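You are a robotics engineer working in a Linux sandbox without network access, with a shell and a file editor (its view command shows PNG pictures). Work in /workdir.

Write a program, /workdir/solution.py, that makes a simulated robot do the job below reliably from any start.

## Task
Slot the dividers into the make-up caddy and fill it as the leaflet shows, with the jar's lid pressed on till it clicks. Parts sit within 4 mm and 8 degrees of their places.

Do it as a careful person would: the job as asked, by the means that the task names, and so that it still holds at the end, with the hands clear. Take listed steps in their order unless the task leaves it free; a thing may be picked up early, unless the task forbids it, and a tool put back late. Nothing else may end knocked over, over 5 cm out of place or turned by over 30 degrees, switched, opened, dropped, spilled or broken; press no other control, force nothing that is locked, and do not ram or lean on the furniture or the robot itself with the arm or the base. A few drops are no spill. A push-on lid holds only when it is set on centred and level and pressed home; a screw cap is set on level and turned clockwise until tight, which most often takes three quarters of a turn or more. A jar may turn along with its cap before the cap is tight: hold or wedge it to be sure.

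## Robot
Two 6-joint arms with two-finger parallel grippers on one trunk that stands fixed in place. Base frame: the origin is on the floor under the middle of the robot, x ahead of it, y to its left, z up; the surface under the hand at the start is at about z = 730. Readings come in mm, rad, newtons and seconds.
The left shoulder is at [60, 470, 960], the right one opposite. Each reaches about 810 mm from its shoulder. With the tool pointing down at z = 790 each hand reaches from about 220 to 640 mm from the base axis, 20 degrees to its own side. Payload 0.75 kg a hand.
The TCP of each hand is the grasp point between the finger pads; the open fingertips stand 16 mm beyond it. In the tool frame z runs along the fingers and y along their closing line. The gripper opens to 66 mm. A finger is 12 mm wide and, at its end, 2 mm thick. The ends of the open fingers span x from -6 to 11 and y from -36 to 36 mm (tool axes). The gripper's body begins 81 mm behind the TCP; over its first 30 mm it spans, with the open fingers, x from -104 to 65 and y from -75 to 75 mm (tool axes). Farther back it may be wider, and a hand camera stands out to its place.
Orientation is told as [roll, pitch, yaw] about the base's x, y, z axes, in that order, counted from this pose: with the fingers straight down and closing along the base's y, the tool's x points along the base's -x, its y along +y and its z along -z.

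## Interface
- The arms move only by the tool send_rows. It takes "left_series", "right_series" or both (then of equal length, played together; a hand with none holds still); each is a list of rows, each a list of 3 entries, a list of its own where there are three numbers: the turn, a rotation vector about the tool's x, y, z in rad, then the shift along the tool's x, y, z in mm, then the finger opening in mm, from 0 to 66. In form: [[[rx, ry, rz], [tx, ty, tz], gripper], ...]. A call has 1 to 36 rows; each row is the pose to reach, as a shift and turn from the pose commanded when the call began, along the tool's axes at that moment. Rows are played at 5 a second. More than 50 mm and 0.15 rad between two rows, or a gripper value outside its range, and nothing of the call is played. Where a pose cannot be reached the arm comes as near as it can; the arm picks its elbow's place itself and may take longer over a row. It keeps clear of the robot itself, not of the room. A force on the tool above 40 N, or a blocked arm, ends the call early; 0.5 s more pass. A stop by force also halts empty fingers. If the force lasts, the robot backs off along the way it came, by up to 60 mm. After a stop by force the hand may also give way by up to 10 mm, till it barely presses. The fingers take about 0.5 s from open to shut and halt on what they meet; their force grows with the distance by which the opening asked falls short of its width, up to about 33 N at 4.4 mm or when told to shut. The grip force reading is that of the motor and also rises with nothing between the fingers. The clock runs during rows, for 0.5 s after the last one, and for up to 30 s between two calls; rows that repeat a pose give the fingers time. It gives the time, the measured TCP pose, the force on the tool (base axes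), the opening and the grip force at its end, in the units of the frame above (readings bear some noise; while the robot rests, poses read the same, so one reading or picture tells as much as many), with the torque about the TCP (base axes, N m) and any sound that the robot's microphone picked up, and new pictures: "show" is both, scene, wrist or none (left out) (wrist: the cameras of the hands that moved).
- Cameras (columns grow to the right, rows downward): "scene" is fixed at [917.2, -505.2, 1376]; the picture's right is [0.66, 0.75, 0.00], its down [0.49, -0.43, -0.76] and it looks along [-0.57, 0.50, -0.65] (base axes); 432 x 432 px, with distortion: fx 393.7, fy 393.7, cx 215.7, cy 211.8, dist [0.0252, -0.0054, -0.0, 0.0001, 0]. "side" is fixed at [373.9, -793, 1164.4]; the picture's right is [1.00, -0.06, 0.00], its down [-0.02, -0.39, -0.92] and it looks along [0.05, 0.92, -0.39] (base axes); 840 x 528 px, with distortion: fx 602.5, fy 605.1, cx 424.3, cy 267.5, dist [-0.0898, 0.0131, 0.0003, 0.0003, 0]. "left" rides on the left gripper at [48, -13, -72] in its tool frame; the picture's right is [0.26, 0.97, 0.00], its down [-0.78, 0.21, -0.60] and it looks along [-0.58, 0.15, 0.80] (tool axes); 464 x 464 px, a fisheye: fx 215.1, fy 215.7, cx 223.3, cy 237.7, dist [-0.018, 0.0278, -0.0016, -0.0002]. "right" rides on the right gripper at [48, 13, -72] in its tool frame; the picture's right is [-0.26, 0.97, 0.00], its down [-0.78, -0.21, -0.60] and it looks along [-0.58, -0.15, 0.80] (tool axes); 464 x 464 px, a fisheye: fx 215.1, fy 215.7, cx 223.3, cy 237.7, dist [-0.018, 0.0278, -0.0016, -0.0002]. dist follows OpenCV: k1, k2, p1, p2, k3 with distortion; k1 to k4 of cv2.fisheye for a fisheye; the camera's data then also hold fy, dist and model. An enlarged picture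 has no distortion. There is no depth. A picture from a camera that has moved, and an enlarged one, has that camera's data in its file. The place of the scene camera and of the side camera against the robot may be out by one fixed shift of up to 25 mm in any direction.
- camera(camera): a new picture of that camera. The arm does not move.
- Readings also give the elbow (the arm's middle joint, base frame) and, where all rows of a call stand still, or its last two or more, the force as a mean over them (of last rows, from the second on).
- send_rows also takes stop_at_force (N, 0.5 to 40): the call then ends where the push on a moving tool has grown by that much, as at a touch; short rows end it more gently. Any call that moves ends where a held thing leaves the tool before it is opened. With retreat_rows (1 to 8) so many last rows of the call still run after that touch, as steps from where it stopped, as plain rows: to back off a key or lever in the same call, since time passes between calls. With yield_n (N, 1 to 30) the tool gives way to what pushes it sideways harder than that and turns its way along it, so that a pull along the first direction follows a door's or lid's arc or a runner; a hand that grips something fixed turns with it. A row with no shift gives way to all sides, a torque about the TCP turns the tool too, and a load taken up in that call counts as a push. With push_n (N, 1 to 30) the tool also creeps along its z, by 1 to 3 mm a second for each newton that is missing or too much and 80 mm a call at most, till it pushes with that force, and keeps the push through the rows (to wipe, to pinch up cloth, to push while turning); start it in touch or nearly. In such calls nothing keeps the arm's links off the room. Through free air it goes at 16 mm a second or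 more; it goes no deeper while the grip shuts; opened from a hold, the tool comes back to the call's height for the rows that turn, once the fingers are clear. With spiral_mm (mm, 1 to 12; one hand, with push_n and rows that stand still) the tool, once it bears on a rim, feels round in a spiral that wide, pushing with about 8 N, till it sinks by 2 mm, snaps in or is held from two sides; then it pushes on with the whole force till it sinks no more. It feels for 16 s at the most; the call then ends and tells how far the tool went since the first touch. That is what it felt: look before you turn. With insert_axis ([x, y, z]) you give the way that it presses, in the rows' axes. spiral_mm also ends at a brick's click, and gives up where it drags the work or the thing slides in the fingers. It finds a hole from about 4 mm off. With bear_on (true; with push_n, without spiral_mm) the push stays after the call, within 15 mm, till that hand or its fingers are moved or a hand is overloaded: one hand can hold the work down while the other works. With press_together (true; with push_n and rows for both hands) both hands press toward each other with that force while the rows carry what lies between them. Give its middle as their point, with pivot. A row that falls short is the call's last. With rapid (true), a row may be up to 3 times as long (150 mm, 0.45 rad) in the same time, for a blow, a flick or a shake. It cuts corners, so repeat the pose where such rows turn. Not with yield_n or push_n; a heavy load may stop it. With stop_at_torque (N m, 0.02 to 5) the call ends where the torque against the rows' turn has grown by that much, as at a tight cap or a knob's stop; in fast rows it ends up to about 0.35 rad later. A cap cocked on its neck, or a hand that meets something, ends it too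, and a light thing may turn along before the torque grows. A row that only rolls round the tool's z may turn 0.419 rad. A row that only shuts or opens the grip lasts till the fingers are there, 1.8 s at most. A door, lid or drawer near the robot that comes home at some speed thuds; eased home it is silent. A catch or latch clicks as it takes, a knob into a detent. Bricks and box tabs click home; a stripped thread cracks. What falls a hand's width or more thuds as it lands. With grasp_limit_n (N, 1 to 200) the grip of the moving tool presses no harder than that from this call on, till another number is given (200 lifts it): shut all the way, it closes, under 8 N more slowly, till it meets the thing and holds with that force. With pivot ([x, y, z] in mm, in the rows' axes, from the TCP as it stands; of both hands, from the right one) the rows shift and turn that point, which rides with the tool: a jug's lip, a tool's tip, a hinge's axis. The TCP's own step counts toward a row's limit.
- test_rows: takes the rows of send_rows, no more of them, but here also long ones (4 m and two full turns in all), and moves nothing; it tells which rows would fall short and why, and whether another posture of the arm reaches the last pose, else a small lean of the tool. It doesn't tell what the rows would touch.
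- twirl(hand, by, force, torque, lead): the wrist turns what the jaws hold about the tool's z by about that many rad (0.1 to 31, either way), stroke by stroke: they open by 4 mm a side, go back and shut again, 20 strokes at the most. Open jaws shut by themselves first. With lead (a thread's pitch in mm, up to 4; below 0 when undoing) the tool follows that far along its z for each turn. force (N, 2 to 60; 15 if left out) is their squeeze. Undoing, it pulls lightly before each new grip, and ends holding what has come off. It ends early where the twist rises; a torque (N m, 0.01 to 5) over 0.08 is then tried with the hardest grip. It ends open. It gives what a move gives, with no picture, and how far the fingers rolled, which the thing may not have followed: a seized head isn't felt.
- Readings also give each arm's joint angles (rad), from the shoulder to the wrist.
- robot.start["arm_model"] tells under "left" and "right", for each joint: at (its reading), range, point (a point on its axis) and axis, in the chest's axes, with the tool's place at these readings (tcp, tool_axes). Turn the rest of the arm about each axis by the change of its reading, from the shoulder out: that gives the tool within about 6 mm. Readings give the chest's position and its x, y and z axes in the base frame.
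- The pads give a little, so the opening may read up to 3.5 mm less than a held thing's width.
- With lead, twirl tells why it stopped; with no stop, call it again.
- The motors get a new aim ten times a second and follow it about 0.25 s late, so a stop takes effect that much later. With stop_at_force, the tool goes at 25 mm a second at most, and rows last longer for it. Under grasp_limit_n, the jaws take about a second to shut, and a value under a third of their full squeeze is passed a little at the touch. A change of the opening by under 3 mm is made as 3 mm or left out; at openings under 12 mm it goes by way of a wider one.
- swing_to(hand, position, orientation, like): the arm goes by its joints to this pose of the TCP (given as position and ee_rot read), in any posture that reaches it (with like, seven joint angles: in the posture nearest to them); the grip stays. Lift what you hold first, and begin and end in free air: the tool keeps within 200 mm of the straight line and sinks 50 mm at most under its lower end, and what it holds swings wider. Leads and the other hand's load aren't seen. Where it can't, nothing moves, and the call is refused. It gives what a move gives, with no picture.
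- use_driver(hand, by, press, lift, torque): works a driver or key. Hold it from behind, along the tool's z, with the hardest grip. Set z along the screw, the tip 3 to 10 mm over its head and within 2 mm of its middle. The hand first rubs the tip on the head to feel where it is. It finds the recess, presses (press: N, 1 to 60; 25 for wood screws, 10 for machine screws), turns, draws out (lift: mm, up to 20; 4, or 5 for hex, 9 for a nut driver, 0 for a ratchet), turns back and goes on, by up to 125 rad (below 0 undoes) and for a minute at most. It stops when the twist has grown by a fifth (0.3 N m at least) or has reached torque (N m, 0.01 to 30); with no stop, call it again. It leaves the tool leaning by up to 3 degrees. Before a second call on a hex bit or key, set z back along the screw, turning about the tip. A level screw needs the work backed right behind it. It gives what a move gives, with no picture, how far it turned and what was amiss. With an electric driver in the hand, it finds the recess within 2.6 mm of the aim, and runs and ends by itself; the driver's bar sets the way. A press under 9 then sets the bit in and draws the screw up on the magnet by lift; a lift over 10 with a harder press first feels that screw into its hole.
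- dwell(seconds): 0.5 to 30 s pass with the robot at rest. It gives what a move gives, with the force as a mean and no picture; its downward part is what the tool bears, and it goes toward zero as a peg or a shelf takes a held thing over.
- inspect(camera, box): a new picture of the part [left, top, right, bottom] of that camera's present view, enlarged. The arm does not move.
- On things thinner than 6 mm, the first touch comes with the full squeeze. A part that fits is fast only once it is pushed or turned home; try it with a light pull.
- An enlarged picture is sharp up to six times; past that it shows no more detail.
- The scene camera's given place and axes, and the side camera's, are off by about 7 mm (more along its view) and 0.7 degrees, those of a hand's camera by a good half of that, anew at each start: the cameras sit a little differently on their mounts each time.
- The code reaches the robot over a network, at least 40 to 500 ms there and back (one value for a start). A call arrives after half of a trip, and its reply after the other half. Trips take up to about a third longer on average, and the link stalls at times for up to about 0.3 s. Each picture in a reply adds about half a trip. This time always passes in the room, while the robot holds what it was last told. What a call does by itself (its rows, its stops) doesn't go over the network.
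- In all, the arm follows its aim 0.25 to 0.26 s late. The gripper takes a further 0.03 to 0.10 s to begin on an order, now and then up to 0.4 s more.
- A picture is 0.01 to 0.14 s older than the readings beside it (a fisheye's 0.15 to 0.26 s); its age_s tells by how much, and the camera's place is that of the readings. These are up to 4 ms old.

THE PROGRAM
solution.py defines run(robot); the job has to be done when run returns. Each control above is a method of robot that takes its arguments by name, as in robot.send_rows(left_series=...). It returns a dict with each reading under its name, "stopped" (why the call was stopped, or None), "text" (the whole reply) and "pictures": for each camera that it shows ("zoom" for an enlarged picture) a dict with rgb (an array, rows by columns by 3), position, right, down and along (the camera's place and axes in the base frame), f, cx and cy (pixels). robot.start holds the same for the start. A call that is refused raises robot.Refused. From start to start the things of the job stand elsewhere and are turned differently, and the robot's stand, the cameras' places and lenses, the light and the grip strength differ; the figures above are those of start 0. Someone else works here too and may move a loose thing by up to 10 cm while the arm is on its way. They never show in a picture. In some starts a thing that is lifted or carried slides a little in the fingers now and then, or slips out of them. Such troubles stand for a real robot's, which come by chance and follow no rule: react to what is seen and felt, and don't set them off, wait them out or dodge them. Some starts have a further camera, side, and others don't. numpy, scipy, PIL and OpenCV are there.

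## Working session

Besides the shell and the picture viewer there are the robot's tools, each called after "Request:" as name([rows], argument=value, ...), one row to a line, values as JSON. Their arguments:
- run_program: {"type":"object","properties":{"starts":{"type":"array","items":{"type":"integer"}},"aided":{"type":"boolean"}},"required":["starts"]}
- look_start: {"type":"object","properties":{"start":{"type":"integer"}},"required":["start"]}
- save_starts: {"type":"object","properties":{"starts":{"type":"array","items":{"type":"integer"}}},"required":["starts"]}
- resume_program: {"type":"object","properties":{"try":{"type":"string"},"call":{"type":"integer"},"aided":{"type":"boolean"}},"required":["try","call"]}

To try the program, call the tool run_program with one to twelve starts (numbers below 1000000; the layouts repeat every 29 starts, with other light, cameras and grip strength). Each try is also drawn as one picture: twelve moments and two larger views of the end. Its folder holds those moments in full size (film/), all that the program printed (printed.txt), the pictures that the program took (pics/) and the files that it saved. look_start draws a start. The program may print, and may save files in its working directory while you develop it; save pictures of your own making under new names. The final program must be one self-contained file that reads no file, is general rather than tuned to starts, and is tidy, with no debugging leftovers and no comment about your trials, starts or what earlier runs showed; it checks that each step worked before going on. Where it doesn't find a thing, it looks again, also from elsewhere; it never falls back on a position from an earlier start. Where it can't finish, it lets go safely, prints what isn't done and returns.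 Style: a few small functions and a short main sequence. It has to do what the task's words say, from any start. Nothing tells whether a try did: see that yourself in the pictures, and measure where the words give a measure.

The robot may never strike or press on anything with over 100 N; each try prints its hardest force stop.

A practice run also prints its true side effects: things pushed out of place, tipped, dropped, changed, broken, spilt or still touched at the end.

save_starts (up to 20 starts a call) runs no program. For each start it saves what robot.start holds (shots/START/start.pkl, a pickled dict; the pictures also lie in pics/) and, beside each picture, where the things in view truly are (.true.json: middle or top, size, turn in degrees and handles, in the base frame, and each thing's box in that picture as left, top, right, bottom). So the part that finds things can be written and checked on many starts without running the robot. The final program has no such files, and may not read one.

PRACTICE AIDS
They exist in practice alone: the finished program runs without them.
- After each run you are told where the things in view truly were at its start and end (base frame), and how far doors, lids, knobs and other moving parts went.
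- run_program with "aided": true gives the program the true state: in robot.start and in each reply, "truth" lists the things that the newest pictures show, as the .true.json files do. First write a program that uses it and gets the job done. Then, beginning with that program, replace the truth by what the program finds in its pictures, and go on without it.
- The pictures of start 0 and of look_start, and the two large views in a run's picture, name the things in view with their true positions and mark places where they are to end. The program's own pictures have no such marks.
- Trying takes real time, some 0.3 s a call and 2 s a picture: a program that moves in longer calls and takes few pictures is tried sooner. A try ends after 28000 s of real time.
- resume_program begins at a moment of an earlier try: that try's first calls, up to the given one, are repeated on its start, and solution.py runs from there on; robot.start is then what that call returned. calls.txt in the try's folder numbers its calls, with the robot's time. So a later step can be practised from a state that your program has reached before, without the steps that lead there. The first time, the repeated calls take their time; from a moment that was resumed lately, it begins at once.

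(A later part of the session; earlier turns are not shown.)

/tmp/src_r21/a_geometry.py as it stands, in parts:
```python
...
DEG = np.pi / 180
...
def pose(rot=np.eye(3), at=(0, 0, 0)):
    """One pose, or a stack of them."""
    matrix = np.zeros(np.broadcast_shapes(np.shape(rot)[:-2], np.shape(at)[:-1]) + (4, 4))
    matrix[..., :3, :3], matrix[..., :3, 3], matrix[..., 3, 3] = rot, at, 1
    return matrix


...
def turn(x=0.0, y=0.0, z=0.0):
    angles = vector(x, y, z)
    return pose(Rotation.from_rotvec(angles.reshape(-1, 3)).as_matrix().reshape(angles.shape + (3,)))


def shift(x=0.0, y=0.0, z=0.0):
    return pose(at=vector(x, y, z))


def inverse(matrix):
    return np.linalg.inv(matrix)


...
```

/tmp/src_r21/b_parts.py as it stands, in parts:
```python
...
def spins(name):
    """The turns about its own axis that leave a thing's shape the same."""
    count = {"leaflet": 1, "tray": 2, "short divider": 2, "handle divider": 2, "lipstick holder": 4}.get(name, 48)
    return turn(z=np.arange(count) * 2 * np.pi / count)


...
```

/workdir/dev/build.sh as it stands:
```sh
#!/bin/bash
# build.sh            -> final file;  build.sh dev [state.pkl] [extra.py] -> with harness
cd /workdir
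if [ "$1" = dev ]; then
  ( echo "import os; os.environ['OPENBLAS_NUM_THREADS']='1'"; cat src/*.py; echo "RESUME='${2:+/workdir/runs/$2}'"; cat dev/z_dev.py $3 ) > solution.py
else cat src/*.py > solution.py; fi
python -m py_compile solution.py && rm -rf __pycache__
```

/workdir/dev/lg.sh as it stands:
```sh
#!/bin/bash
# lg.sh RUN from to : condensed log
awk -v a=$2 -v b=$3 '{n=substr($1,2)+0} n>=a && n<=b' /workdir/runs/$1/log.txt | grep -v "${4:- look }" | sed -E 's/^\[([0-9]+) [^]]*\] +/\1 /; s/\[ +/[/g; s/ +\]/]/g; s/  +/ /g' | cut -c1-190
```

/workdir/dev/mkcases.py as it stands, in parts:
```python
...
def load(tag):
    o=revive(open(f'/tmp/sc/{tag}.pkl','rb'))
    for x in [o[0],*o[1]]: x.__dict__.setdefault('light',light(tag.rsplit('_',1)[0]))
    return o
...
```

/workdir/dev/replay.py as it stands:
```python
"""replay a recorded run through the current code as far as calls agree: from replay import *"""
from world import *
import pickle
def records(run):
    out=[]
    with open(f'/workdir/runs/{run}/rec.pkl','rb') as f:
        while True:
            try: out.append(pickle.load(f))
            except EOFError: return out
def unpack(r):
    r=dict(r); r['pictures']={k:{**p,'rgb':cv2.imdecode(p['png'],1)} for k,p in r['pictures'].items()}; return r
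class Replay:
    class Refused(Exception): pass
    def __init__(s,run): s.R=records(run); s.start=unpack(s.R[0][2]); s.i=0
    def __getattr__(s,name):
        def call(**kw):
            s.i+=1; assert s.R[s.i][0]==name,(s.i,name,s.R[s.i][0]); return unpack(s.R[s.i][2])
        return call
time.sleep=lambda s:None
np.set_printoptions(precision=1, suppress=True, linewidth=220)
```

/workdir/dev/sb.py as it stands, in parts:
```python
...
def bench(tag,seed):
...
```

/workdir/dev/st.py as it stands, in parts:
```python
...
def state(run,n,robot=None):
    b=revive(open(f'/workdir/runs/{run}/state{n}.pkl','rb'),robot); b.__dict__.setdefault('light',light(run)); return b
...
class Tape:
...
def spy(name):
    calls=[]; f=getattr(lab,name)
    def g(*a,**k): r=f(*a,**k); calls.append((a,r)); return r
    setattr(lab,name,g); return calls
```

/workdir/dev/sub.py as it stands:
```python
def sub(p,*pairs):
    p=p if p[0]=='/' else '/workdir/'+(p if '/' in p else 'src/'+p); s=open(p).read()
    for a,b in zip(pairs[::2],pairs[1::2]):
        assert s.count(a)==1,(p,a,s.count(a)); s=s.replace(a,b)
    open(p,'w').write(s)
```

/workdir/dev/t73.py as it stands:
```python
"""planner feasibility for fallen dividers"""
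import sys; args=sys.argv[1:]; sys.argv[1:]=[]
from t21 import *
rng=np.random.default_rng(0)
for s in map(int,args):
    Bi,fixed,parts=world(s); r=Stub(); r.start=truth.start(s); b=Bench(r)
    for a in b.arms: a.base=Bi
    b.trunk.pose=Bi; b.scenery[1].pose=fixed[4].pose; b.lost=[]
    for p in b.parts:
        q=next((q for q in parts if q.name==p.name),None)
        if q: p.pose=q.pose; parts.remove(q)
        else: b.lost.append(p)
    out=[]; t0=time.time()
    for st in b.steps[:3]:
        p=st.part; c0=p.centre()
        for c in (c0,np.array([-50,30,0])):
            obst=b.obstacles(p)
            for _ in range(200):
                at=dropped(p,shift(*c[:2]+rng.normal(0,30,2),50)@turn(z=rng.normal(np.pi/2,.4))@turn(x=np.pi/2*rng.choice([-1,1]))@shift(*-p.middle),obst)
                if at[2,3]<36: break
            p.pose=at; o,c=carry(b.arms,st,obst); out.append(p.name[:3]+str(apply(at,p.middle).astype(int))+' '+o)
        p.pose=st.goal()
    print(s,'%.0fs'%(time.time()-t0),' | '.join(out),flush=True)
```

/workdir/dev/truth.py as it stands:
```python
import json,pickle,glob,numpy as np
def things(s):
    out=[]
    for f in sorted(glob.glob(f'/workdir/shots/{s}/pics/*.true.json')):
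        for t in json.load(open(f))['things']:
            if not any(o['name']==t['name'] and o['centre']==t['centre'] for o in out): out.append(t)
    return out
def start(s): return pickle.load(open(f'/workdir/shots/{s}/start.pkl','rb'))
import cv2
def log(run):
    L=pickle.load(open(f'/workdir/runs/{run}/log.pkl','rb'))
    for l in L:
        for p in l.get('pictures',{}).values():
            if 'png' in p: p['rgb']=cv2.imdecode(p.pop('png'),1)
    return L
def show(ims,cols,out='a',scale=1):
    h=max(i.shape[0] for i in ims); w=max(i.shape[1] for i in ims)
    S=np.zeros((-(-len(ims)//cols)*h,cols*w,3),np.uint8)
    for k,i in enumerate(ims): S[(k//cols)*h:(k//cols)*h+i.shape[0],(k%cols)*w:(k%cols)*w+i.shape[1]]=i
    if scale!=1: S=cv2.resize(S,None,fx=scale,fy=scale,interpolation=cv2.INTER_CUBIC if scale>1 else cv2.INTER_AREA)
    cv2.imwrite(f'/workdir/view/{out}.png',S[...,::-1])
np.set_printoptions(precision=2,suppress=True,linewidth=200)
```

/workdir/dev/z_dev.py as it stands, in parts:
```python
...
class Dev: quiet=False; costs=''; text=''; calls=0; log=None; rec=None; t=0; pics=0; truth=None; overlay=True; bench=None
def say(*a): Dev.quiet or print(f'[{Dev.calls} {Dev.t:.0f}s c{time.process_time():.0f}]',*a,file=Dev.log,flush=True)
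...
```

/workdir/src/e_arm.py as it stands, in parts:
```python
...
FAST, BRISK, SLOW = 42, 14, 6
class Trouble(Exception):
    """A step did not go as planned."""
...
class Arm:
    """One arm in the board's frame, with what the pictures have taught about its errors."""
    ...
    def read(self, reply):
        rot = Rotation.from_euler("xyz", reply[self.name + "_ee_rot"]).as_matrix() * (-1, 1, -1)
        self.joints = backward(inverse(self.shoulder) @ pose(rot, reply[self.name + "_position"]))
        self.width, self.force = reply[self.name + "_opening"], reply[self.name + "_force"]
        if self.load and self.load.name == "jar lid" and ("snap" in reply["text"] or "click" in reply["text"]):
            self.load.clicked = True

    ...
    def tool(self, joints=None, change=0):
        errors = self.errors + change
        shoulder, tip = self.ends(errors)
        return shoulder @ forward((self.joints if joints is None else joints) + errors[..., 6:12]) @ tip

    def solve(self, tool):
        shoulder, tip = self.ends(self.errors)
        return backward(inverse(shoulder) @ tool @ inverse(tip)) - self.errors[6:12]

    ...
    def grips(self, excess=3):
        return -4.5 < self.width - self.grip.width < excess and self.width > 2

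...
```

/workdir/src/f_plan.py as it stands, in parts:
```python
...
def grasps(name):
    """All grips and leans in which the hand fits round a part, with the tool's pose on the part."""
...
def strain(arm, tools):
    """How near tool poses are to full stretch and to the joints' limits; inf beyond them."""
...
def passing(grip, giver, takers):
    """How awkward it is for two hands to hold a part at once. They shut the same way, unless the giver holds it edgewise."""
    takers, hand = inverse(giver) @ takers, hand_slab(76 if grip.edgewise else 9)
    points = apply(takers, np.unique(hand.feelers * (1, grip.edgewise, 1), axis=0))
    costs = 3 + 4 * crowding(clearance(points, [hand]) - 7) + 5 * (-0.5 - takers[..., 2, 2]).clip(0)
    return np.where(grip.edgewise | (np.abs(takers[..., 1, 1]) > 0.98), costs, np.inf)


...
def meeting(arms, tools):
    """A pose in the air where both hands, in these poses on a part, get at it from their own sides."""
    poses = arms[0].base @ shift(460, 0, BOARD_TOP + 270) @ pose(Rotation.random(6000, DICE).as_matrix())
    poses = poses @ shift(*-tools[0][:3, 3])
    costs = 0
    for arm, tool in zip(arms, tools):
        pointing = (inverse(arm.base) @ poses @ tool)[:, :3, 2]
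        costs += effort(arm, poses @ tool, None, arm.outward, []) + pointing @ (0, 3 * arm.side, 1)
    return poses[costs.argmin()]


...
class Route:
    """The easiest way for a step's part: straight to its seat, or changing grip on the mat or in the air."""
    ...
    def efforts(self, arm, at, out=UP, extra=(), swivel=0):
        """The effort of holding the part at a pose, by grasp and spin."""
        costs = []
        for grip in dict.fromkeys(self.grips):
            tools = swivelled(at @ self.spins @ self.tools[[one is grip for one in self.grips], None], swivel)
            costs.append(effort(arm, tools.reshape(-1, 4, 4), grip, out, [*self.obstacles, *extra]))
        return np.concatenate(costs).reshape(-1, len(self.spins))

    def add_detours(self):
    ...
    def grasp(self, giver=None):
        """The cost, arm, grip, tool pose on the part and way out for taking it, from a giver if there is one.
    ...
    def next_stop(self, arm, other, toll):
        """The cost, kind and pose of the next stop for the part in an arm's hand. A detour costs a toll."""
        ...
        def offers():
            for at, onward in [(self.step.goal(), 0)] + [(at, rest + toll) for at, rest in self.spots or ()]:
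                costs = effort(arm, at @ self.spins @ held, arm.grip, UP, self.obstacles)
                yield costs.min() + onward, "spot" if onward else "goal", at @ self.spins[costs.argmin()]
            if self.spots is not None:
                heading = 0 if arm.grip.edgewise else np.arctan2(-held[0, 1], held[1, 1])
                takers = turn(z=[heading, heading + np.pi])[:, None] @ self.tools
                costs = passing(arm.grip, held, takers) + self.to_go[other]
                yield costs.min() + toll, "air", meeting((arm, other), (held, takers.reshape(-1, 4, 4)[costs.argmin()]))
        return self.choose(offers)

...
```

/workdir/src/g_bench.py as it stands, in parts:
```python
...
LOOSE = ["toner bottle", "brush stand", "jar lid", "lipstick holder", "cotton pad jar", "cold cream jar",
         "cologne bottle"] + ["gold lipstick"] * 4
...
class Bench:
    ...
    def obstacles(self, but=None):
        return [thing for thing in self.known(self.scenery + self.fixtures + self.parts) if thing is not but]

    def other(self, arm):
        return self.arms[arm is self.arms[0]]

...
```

View /workdir/runs/022_start315/film.png

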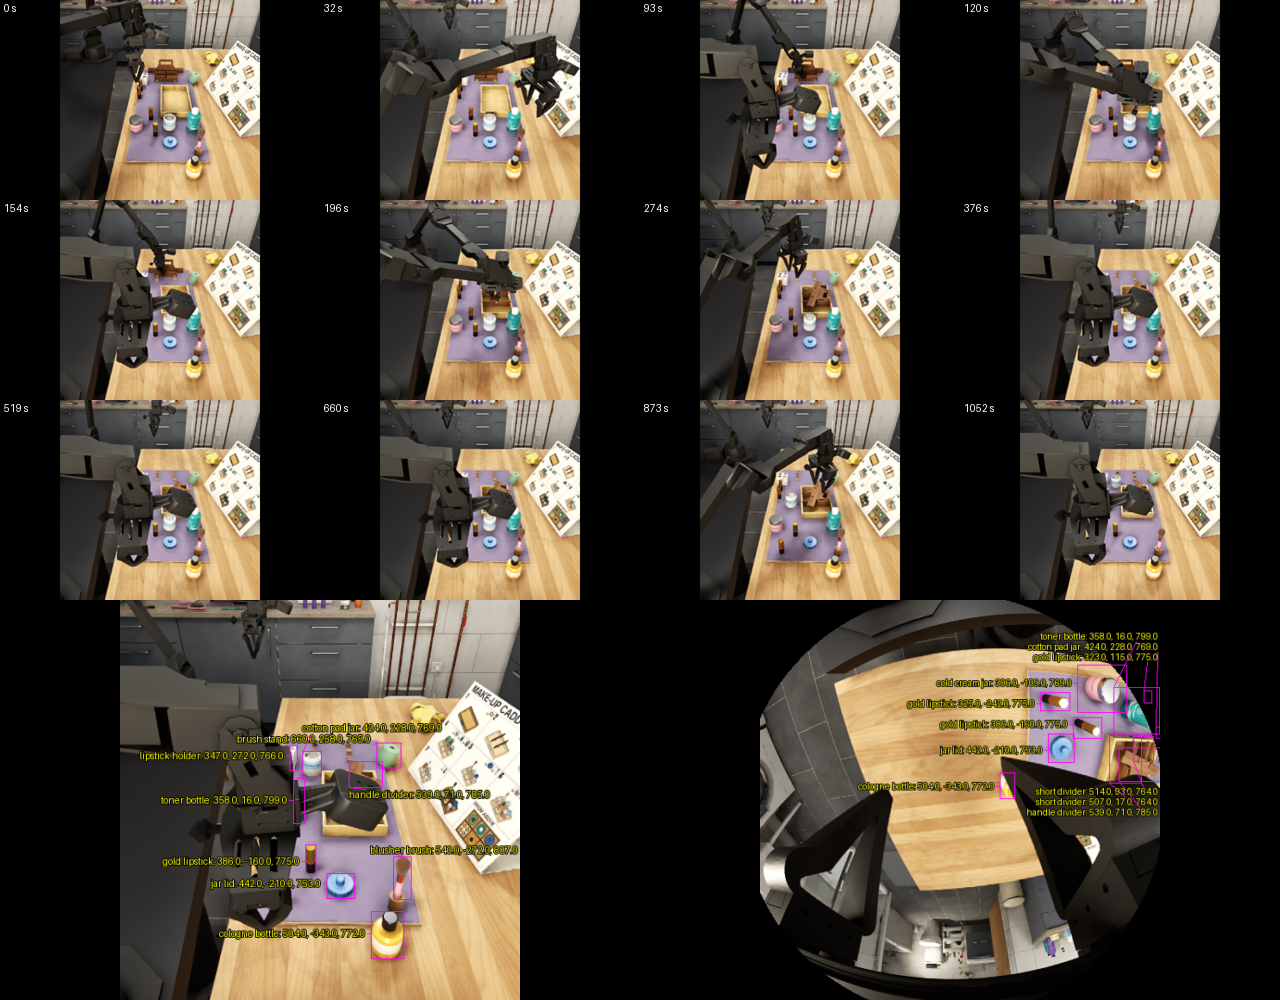

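```bash
cd /workdir/dev; grep "out of reach" ../runs/022_start312/log.txt | cut -c130-400; python - <<'E'
from st import *
np.set_printoptions(precision=2,suppress=True,linewidth=200)
b=state('022_start315',280); s=b.steps[2]; R=Route(b.arms,s,b.obstacles(s.part)); R.add_detours()
e=np.array([g.edgewise for g in R.grips]); L=grasps(s.part.name)[1]/DEG
for a in b.arms:
    c=R.efforts(a,shift(z=3)@s.part.pose).min(1); st=strain(a,s.part.pose@R.spins@R.tools[:,None]).min(1)
    print(a.name,[f'{R.grips[i].x}/{L[i]:.0f}: {c[i]:.0f} {st[i]:.0f} {R.to_go[a][i]:.0f}' for i in np.flatnonzero(e)[::2]])
R=records('022_start312'); b=state('022_start312',181); a=b.arms[0]
for i in (189,190,191,196): a.read(R[i][2]); print(a.joints,R[i][2]['left_joint angles'])
print([j['range'] for j in R[0][2]['arm_model']['left']['joints']])
E
```

```text
 of reach, approached as far as the arm can: row 6 (row 6: joint 2, 5 at its end (1 is at the shoulder); short by 3.0 mm and 0.017 rad)
 of reach, approached as far as the arm can: row 4 (row 4: joint 2, 5 at its end (1 is at the shoulder); short by 4.0 mm and 0.017 rad)
left ['-20/-138: inf inf 14', '-20/-126: inf inf inf', '-20/-48: inf inf 66', '-20/-36: inf inf 13', '-20/-24: inf inf 12', '-20/-12: inf inf 12', '-20/0: inf inf 8', '-20/12: inf inf 8', '-20/24: inf inf 8', '-20/36: inf inf 8', '20/-36: inf inf 8', '20/-24: inf inf 8', '20/-12: inf inf 8', '20/0: inf inf 13', '20/12: inf inf 13', '20/24: inf inf 12', '20/36: inf inf 12', '20/48: inf inf 14', '20/60: inf inf 79']
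right ['-20/-138: inf inf 14', '-20/-126: inf inf inf', '-20/-48: inf inf 66', '-20/-36: inf inf 13', '-20/-24: inf inf 12', '-20/-12: inf inf 12', '-20/0: inf inf 8', '-20/12: inf inf 8', '-20/24: inf inf 8', '-20/36: inf inf 8', '20/-36: inf inf 8', '20/-24: inf inf 8', '20/-12: inf inf 8', '20/0: inf inf 14', '20/12: inf inf 13', '20/24: inf inf 12', '20/36: inf inf 12', '20/48: inf inf 14', '20/60: inf inf 81']
[-0.66  0.45  1.86  0.29  0.6   2.43] [0.665, 0.447, 0.0, 1.859, -0.288, 0.597, -2.423]
[-0.98  1.15  0.66  1.72  1.96  0.16] [0.983, 1.145, 0.0, 0.661, -1.716, 1.957, -0.157]
[-1.01  1.21  0.54  1.86  2.19 -0.05] [1.011, 1.222, 0.0, 0.522, -1.871, 2.187, 0.033]
[-1.01  1.21  0.54  1.86  2.2  -0.05] [1.011, 1.234, 0.0, 0.49, -1.88, 2.19, 0.017]Traceback (most recent call last):
  File "<stdin>", line 10, in <module>
KeyError: 'joints'
```

```bash
cd /workdir/dev; ./lg.sh 022_start312 181 222 | grep -v " r " | cut -c1-150; python - <<'E'
from st import *
np.set_printoptions(precision=2,suppress=True,linewidth=200)
R=records('022_start312'); print(R[0][2]['arm_model']['left'].keys() if hasattr(R[0][2]['arm_model']['left'],'keys') else 0); print(str(R[0][2]['arm_model']['left'])[:900])
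eff=spy('effort')
for k in range(4):
    b=state('022_start312',181); s=b.steps[2]; Ro=Route(b.arms,s,b.obstacles(s.part))
    c,a,a.grip,G,_=Ro.grasp(); a.hold=inverse(G); a.load=s.part
    c,kind,at=Ro.next_stop(a,b.other(a),0); t=eff[-1][1]+eff[-2][1]
    print(a.grip,c,kind,(t<99).sum(),t.min(),a.solve(at@G))
E
```

```text
181 check handl [-318.3 0.6 -0.] 0.10/361
181 check handl [-0.5 46.3 6.] 0.14/398
181 SURVEY lost [] short[38 46 6] short[-38 46 6] handl[-305 8 14]t90 blush[326 117 0] toner[170 110 0] stand[-222 136 0] lid[275 10 0] holde[-217 -11
181 PLAN handl toner pad stand lid blush holde cream colog gold gold gold gold handl:10.1 gold^:1.3 handl:9.1 holde^:1.6 handl:9.8 toner:2.1 pad:3.8 s
181 MOVE handle divider to tray
181 grasp handle divider cost 9.9 left Grip(x=20, z=89, width=14, opening=26, edgewise=True) lean -19
182 l 36r at [-233.7 -23.4 114.6] off [-16.5 -1.7 39.1][-0.7 -2.4 10.5] F [-6.5 6.2 1.4] w 26.5
183 l 9r at [-216.7 -24.4 75.8] off [0.6 -2.7 0.3][-0.3 -0.1 -0.] F [2. -0.9 3.9] w 26.5
185 l 7r at [-218.3 -21.6 65.9] off [0.1 0.9 0.2][0.2 -0. -0.1] F [2.4 -0.8 4.2] w 26.5
186 l 6r at [-217.9 -21.4 25.4] off [0.2 1.2 -0.3][-0.1 0.1 0.1] F [2.4 -1.4 3.6] w 26.5
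188 l 3r at [-218.1 -21.6 24.4] off [0.3 1.2 -0.9][0. 0.1 0.1] F [3.9 -1.5 5.] w 13.1
189 l 9r at [-217.3 -21.6 71.6] off [0.8 0.1 -2.8][-0.4 -0.3 0.1] F [-1.2 0.2 -7.] w 13.1
189 next air cost 7.6 [-38.3 14.1 187.3]
190 l 36r at [-145. 48.3 257.6] off [9.6 147.4 -13.3][-32.3 2.8 -33.2] F [-10.9 16.6 2.6] w 13.1
191 l 18r at [-142.1 0.3 277.8] off [12.5 99.4 7.][-9.9 4.4 -26.7] F [-2.9 5.9 1.9] w 13.1 left hand out of reach, approached as far as the arm can: r
192 grasp handle divider cost inf right Grip(x=0, z=87, width=6, opening=24, edgewise=False) lean -78
192 TROUBLE no hand can get at the handle divider
195 l 3r at [-142.2 0. 277.8] off [12.4 99.1 7.][-9.8 4.3 -26.6] F [-9.4 15.4 2.9] w 13.1
196 l 36r at [-142.8 -1.4 279.7] off [-0.4 -1.3 -18.2][0.3 -0.3 0.3] F [-3.4 6.4 1.9] w 13.1 left hand out of reach, approached as far as the arm can:
197 l 8r at [-136.5 15.7 275.] off [5.8 15.8 -22.8][-1.3 1. -4.2] F [6.7 -11.2 -2.2] w 13.1
198 l 31r at [-291. -7.7 240.7] off [4.8 27.6 -29.3][-2.6 1.6 -4.5] F [11.2 -6. 0.2] w 13.1
200 l 18r at [-345.2 129.2 236.7] off [-0.5 -0.2 0.4][-0.1 -0.2 -0.] F [-10. 2.6 -1.6] w 13.1
202 l 14r at [-153.5 61.1 221.9] off [-0.1 -0.1 1.1][0.2 0.1 -0.1] F [-15.7 11.8 -5.4] w 13.1
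204 l 10r at [-90.3 -65.2 236.6] off [1.2 1.9 -3.4][0. 0.3 0.4] F [12.3 -13.4 3.] w 13.1
206 l 12r at [-301.2 -48.3 268.8] off [-1.2 1.7 -1.2][-0.1 -0.1 -0.4] F [11.3 -5.2 0.7] w 13.1
215 SURVEY lost [] short[38 46 6] short[-38 46 6] handl[-190 7 198]t20 blush[326 117 0] toner[171 110 0] stand[-222 137 0] lid[275 10 0] holde[-217 -1
215 MOVE handle divider to tray
216 l 5r at [-302.2 -49.1 289.5] off [-0.2 -0.7 0.1][-0. -0.1 0.4] F [0.1 -0.3 -6.6] w 13.1
216 next air cost 8.4 [-49. 66.1 326.6]
217 l 36r at [-88.5 41.7 213.8] off [-92.6 26.7 -56.2][-27.5 -23.3 30.2] F [-0.4 -0.3 1.8] w 13.1
218 l 16r at [4.7 14. 281.6] off [0.6 -0.9 11.6][1.1 -0.6 0.3] F [-3.5 3.4 -0.8] w 13.1
219 grasp handle divider cost 10.2 right Grip(x=-38, z=82, width=6, opening=24, edgewise=False) lean 54
222 exam 0.96/71 0.89/121 [1.6 3.8 -0.6][-2.2 0.7 0.7] part at [-47. 68.5 338.4] tilt [44.7 -27.3] yaw -0.7
222 grasp handle divider cost 10.1 right Grip(x=-38, z=82, width=6, opening=24, edgewise=False) lean 54
dict_keys(['at', 'range', 'point', 'axis', 'slides', 'tcp', 'tool_axes'])
{'at': [0.78959, 0.45256, 0.00017, 1.2603, 0.00209, 1.44269, 0.78837], 'range': [[-3.05433, 3.05433], [-1.81514, 1.22173], [0.0, 0.0], [0.03491, 3.10669], [-3.05433, 3.05433], [-1.8326, 2.19911], [-3.05433, 3.05433]], 'point': [[60.0, 470.0, -48.1], [60.0, 470.0, 0.0], [60.0, 470.0, 0.0], [190.1, 338.8, 243.7], [329.5, 198.2, 215.4], [399.2, 127.9, 201.2], [398.0, 128.8, 96.5]], 'axis': [[0.0, 0.0, -1.0], [0.7101, 0.7041, 0.0], [0.0, 0.0, 0.0], [0.7101, 0.7041, 0.0], [-0.697, 0.7029, 0.1417], [0.7099, 0.7043, -0.0021], [0.0115, -0.0085, 0.9999]], 'slides': [False, False, False, False, False, False, False], 'tcp': [397.0, 129.6, 1.5], 'tool_axes': [[-0.9999, 0.0001, 0.0107], [0.0002, 1.0, 0.0085], [-0.0107, 0.0085, -0.9999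]]}
Grip(x=20, z=89, width=14, opening=26, edgewise=True) 7.649207742289254 air 1 8.482742276687805 [-0.65  0.77  0.79 -0.82  1.3  -2.3 ]
Grip(x=20, z=89, width=14, opening=26, edgewise=True) 7.841101767952885 air 2 4.316197586898616 [-0.68  0.63  1.02 -0.78  1.07 -2.53]
Grip(x=20, z=89, width=14, opening=26, edgewise=True) 7.981820691647606 air 2 4.763152199431696 [-0.69  0.65  0.97 -0.73  1.11 -2.59]
Grip(x=20, z=89, width=14, opening=26, edgewise=True) 7.766982490635314 air 7 3.8631321863679613 [-0.64  0.75  0.84 -0.87  1.27 -2.47]
```

```bash
cd /workdir/dev; cat > t74.py <<'E'
"""how many meeting poses are feasible in the planned handovers"""
import lab,numpy as np
calls=[]; f=lab.effort; m=lab.meeting
def g(*a): r=f(*a); calls.append(r.copy()); del calls[:-2]; return r
def mm(*a): r=m(*a); t=calls[-1]+calls[-2]; print(f'<{(t<99).sum()} {t.min():.1f}>',end=''); return r
lab.effort,lab.meeting=g,mm
import t21
E
(python t74.py 0 2 4 7 10 13 16 19 26 28 > /tmp/a0 &  python t74.py 3 5 9 12 18 20 21 25 27 > /tmp/a1; wait); cat /tmp/a0 /tmp/a1 | cut -c1-250
```

```text
<55 1.6><97 1.6>0 11s sum 50 blu r3:-60(7)~l1:54(7)
<89 1.5><106 1.7>2 9s sum 46 blu r3:-60(7)~l1:54(7)
<33 1.3><72 1.5><103 1.6>4 12s sum 50 cot r0:54(7)<5> | blu r3:-60(7)~l1:54(6)
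<30 1.7><91 1.5><65 1.4><70 1.5><102 1.5><29 1.4><90 1.6><36 1.4><100 1.7>7 11s sum 73 sho l1:-24(8)~r0:36(7) | sho l0:36(6) | han l1:24(7)~r0:66(7) | ton r1:120(9)~l0:54(8) | hol l0:66(8)<6> | gol r1:48(7)<5>
<92 1.5><111 1.6>10 21s sum 51 gol^l3:124(10)~r0:18(6)
<94 1.5><81 1.5><24 1.5><92 1.6><18 1.5><61 1.5><28 1.6><71 1.5><87 1.6>13 21s sum 65 gol^r3:132(7)~l0:12(5) | gol^r0:42 | sho l1:-30(8)~r0:30(7) | sho l3:0(7)~r0:48(7) | han l2:-18(6)~r0:36(6) | hol l0:-18(8)<6>
<33 1.5><85 1.5><52 1.3><95 1.5><37 1.5><98 1.6><49 1.3><26 1.4>16 10s sum 64 sho l1:-18(8)~r0:42(7) | sho l1:-30(8)~r0:36(7) | han l2:-30(7)~r0:36(6) | sta l2:54(9)<7> | hol l0:66(8)<5>
<87 1.6><28 1.3><107 1.5>19 16s sum 68 sta^l2:78(14) | han l2:-36(7)~r0:30(5) | hol l0:12(5)<4> | gol r0:36(5)<4>
<93 1.8><95 1.5>26 18s sum 45 gol r3:96(7)~l0:24(6)
<60 1.5><73 1.6><90 1.5>28 35s sum 46 gol l1:114(11)~r3:-132(10)~l0:24(6)
<67 1.4><65 1.2>3 18s sum 43 ton r2:126(6)~l0:24(6)
<27 1.4><103 1.6><47 1.4><110 1.7>5 16s sum 49 sho l1:-18(7)~r0:42(7) | gol r3:114(6)~l0:30(6)
<77 1.5><52 1.4><108 1.5><68 1.5><115 1.7>9 15s sum 60 gol^l1:54(6) | sho l2:18(6) | han l2:-30(7)~r0:42(6) | blu r3:-60(7)~l1:54(7)
<72 1.5><120 1.6><29 1.4><101 1.6><33 1.4><63 1.6><72 1.6><116 1.6><97 1.5>12 36s sum 68 gol^r3:125(9)~l0:12(5) | sho l1:-18(7)~r0:42(7) | han l2:-12(6)~r0:42(6) | hol l0:12(5)<4> | gol l3:120(11)~r1:12(10)_l0:24
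<52 1.4><111 1.6><40 1.3><90 1.6>18 18s sum 48 ton r2:120(6)~l0:30(6) | gol l3:108(7)~r0:36(6)
<69 1.5><72 1.3><101 1.6>20 15s sum 47 sho l0:42(6) | ton r2:126(6)~l0:30(6)
<52 1.2><56 1.6><42 1.3><96 1.5><26 1.5><104 1.5><37 1.4><76 1.6><48 1.3><40 1.2><37 1.3><112 1.7>21 31s sum 78 ton^r2:102(6)~l0:30(6) | gol^r0:42 | gol^r0:42 | sho l1:-24(7)~r0:42(7) | sho l1:-30(8)~r0:36(7) | han l2:-30(6)~r0:36(6) | sta l2:48(7)<5
<55 1.5><110 1.6>25 12s sum 49 blu r3:-60(7)~l1:54(7)
<43 1.2><96 1.5>27 24s sum 42 gol l1:48(8)_l0:24
```

```bash
cd /workdir/dev; python - <<'E'
from sub import sub
sub('f_plan.py','''    """A pose in the air where both hands, in these poses on a part, get at it from their own sides."""''','''    """How awkward it is for both hands, in these poses on a part, to meet in the air, and the part's best pose for it."""''',
'''    return poses[costs.argmin()]
''','''    return max(costs.min(), 0), poses[costs.argmin()]
''','''                takers = turn(z=[heading, heading + np.pi])[:, None] @ self.tools
                costs = passing(arm.grip, held, takers) + self.to_go[other]
                yield costs.min() + toll, "air", meeting((arm, other), (held, takers.reshape(-1, 4, 4)[costs.argmin()]))
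''','''                takers = np.vstack(turn(z=[heading, heading + np.pi])[:, None] @ self.tools)
                costs = passing(arm.grip, held, takers) + np.tile(self.to_go[other], 2)
                for index in np.argsort(costs)[:32:4]:
                    cost, at = meeting((arm, other), (held, takers[index]))
                    yield costs[index] + cost + toll, "air", at
''')
E
python - <<'E'
from st import *
np.set_printoptions(precision=2,suppress=True,linewidth=200)
m=spy('meeting')
for k in range(4):
    b=state('022_start312',181); s=b.steps[2]; Ro=Route(b.arms,s,b.obstacles(s.part))
    c,a,a.grip,G,_=Ro.grasp(); a.hold=inverse(G); a.load=s.part; t0=time.time()
    c,kind,at=Ro.next_stop(a,b.other(a),0)
    print(c,kind,np.array([r[0] for _,r in m[-8:]]),a.solve(at@G),time.time()-t0)
E
python t21.py 0 13 21 | cut -c1-300; python t73.py 0 8 25
```

```text
8.622949902417599 air [3.65 0.   0.   0.   0.   0.   0.   0.  ] [-0.63  0.75  0.87 -0.92  1.26 -2.2 ] 0.3866875171661377
7.610469961031803 air [0 0 0 0 0 0 0 0] [-0.65  0.73  0.86 -0.83  1.24 -2.25] 0.36936426162719727
7.591514969996179 air [0 0 0 0 0 0 0 0] [-0.66  0.66  0.99 -0.84  1.12 -2.4 ] 0.37458109855651855
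7.799501737962753 air [ 0. inf  0.  0.  0.  0.  0.  0.] [-0.8   0.43  1.4  -0.54  0.47 -2.34] 0.3958597183227539
0 14s sum 50 blu r3:-60(7)~l1:54(7)
13 28s sum 65 gol^r3:132(7)~l0:12(6) | gol^r0:42 | sho l1:-30(8)~r0:30(7) | sho l3:0(7)~r0:48(7) | han l2:-18(6)~r0:36(6) | hol l0:-18(8)<6>
21 36s sum 78 ton^r2:102(6)~l0:30(6) | gol^r0:42 | gol^r0:42 | sho l1:-24(7)~r0:36(7) | sho l1:-30(8)~r0:36(7) | han l2:-30(6)~r0:30(6) | sta l2:48(7)<5> | hol l0:66(8)<5> | gol r1:18(7)_l0:36
0 8s sho[-214   -3   14] l4:22(7)~r0:42(7) | sho[-66  40  34] l4:41(8)~r0:42(7) | sho[-239  -21    2] l5:8(12)~r5:-82(10)~l0:24(6) | sho[-48 -39  34] l5:-40(10)~r4:28(10)~l0:24(7) | han[-355  -21   14] l3:-2(9)~r1:42(9) | han[-63  -5  34] l3:16(10)~r1:48(9)
8 6s sho[-233    9   14] l4:23(20)~r0:36(7) | sho[-10  49   8] l4:17(12)~r0:36(7) | sho[-266   20   14] l4:39(11)~r2:90(10)~l0:24(6) | sho[-68  18  34] l4:-42(11)~r4:27(10)~l0:24(7) | han[-356   18    2] l4:-26(9)~r2:-66(10)~l0:36(6) | han[-92  25  34] l3:15(9)~r1:48(9)
25 5s sho[-177    0   14] l5:-22(10)~r3:-66(10)~l0:30(6) | sho[-15 -40  34] r4:30(8)~l0:30(7) | sho[-257   13   14] l5:-26(11)~r4:35(10)~l0:24(6) | sho[-40  19  34] l5:3(10)~r5:-56(10)~l0:24(6) | han[-321  -24    2] l3:-14(10)~r1:48(9) | han[-85 -41  34] l3:1(9)~r1:48(9)
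```

```bash
cd /workdir/dev; cat > x_drop2.py <<'E'

# practice: lets three parts fall while they travel
_follow,_send=Arm.follow,Arm.send
class Drop: rng=None; todo=None; now=False
def follow(arm,path,pace):
    if Drop.rng is None:
        Drop.rng=np.random.default_rng(int(arm.robot.start['pictures']['scene']['rgb'].sum())); Drop.todo=list(Drop.rng.choice(LOOSE[:8]+['blusher brush'],3,replace=False))
    Drop.now=pace==FAST and arm.load and arm.load.name in Drop.todo and Dev.bench.task.base.name!='board'
    _follow(arm,path,pace)
def send(arm,commands):
    if not Drop.now: return _send(arm,commands)
    Drop.now=False; Drop.todo.remove(arm.load.name); k=min(Drop.rng.integers(4,13),len(commands)-3); robot=arm.robot
    class R:
        Refused=robot.Refused
        def send_rows(**kw): return robot.send_rows(**{n:[[a,b,g if i<k else float(arm.grip.opening)] for i,(a,b,g) in enumerate(rows)] for n,rows in kw.items()})
    arm.robot=R
    try: _send(arm,commands[:k+3])
    finally: arm.robot=robot
    arm.aim=arm.joints; say('DROP at',arm.tool()[:3,3]); print('drop',arm.load.name,arm.tool()[:3,3]); raise Trouble('practice drop')
Arm.follow,Arm.send=follow,send
E
cd ..; dev/build.sh dev "" dev/x_drop2.py; rm -rf /tmp/src_r23; cp -r src /tmp/src_r23
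```

```text
(no output)
```

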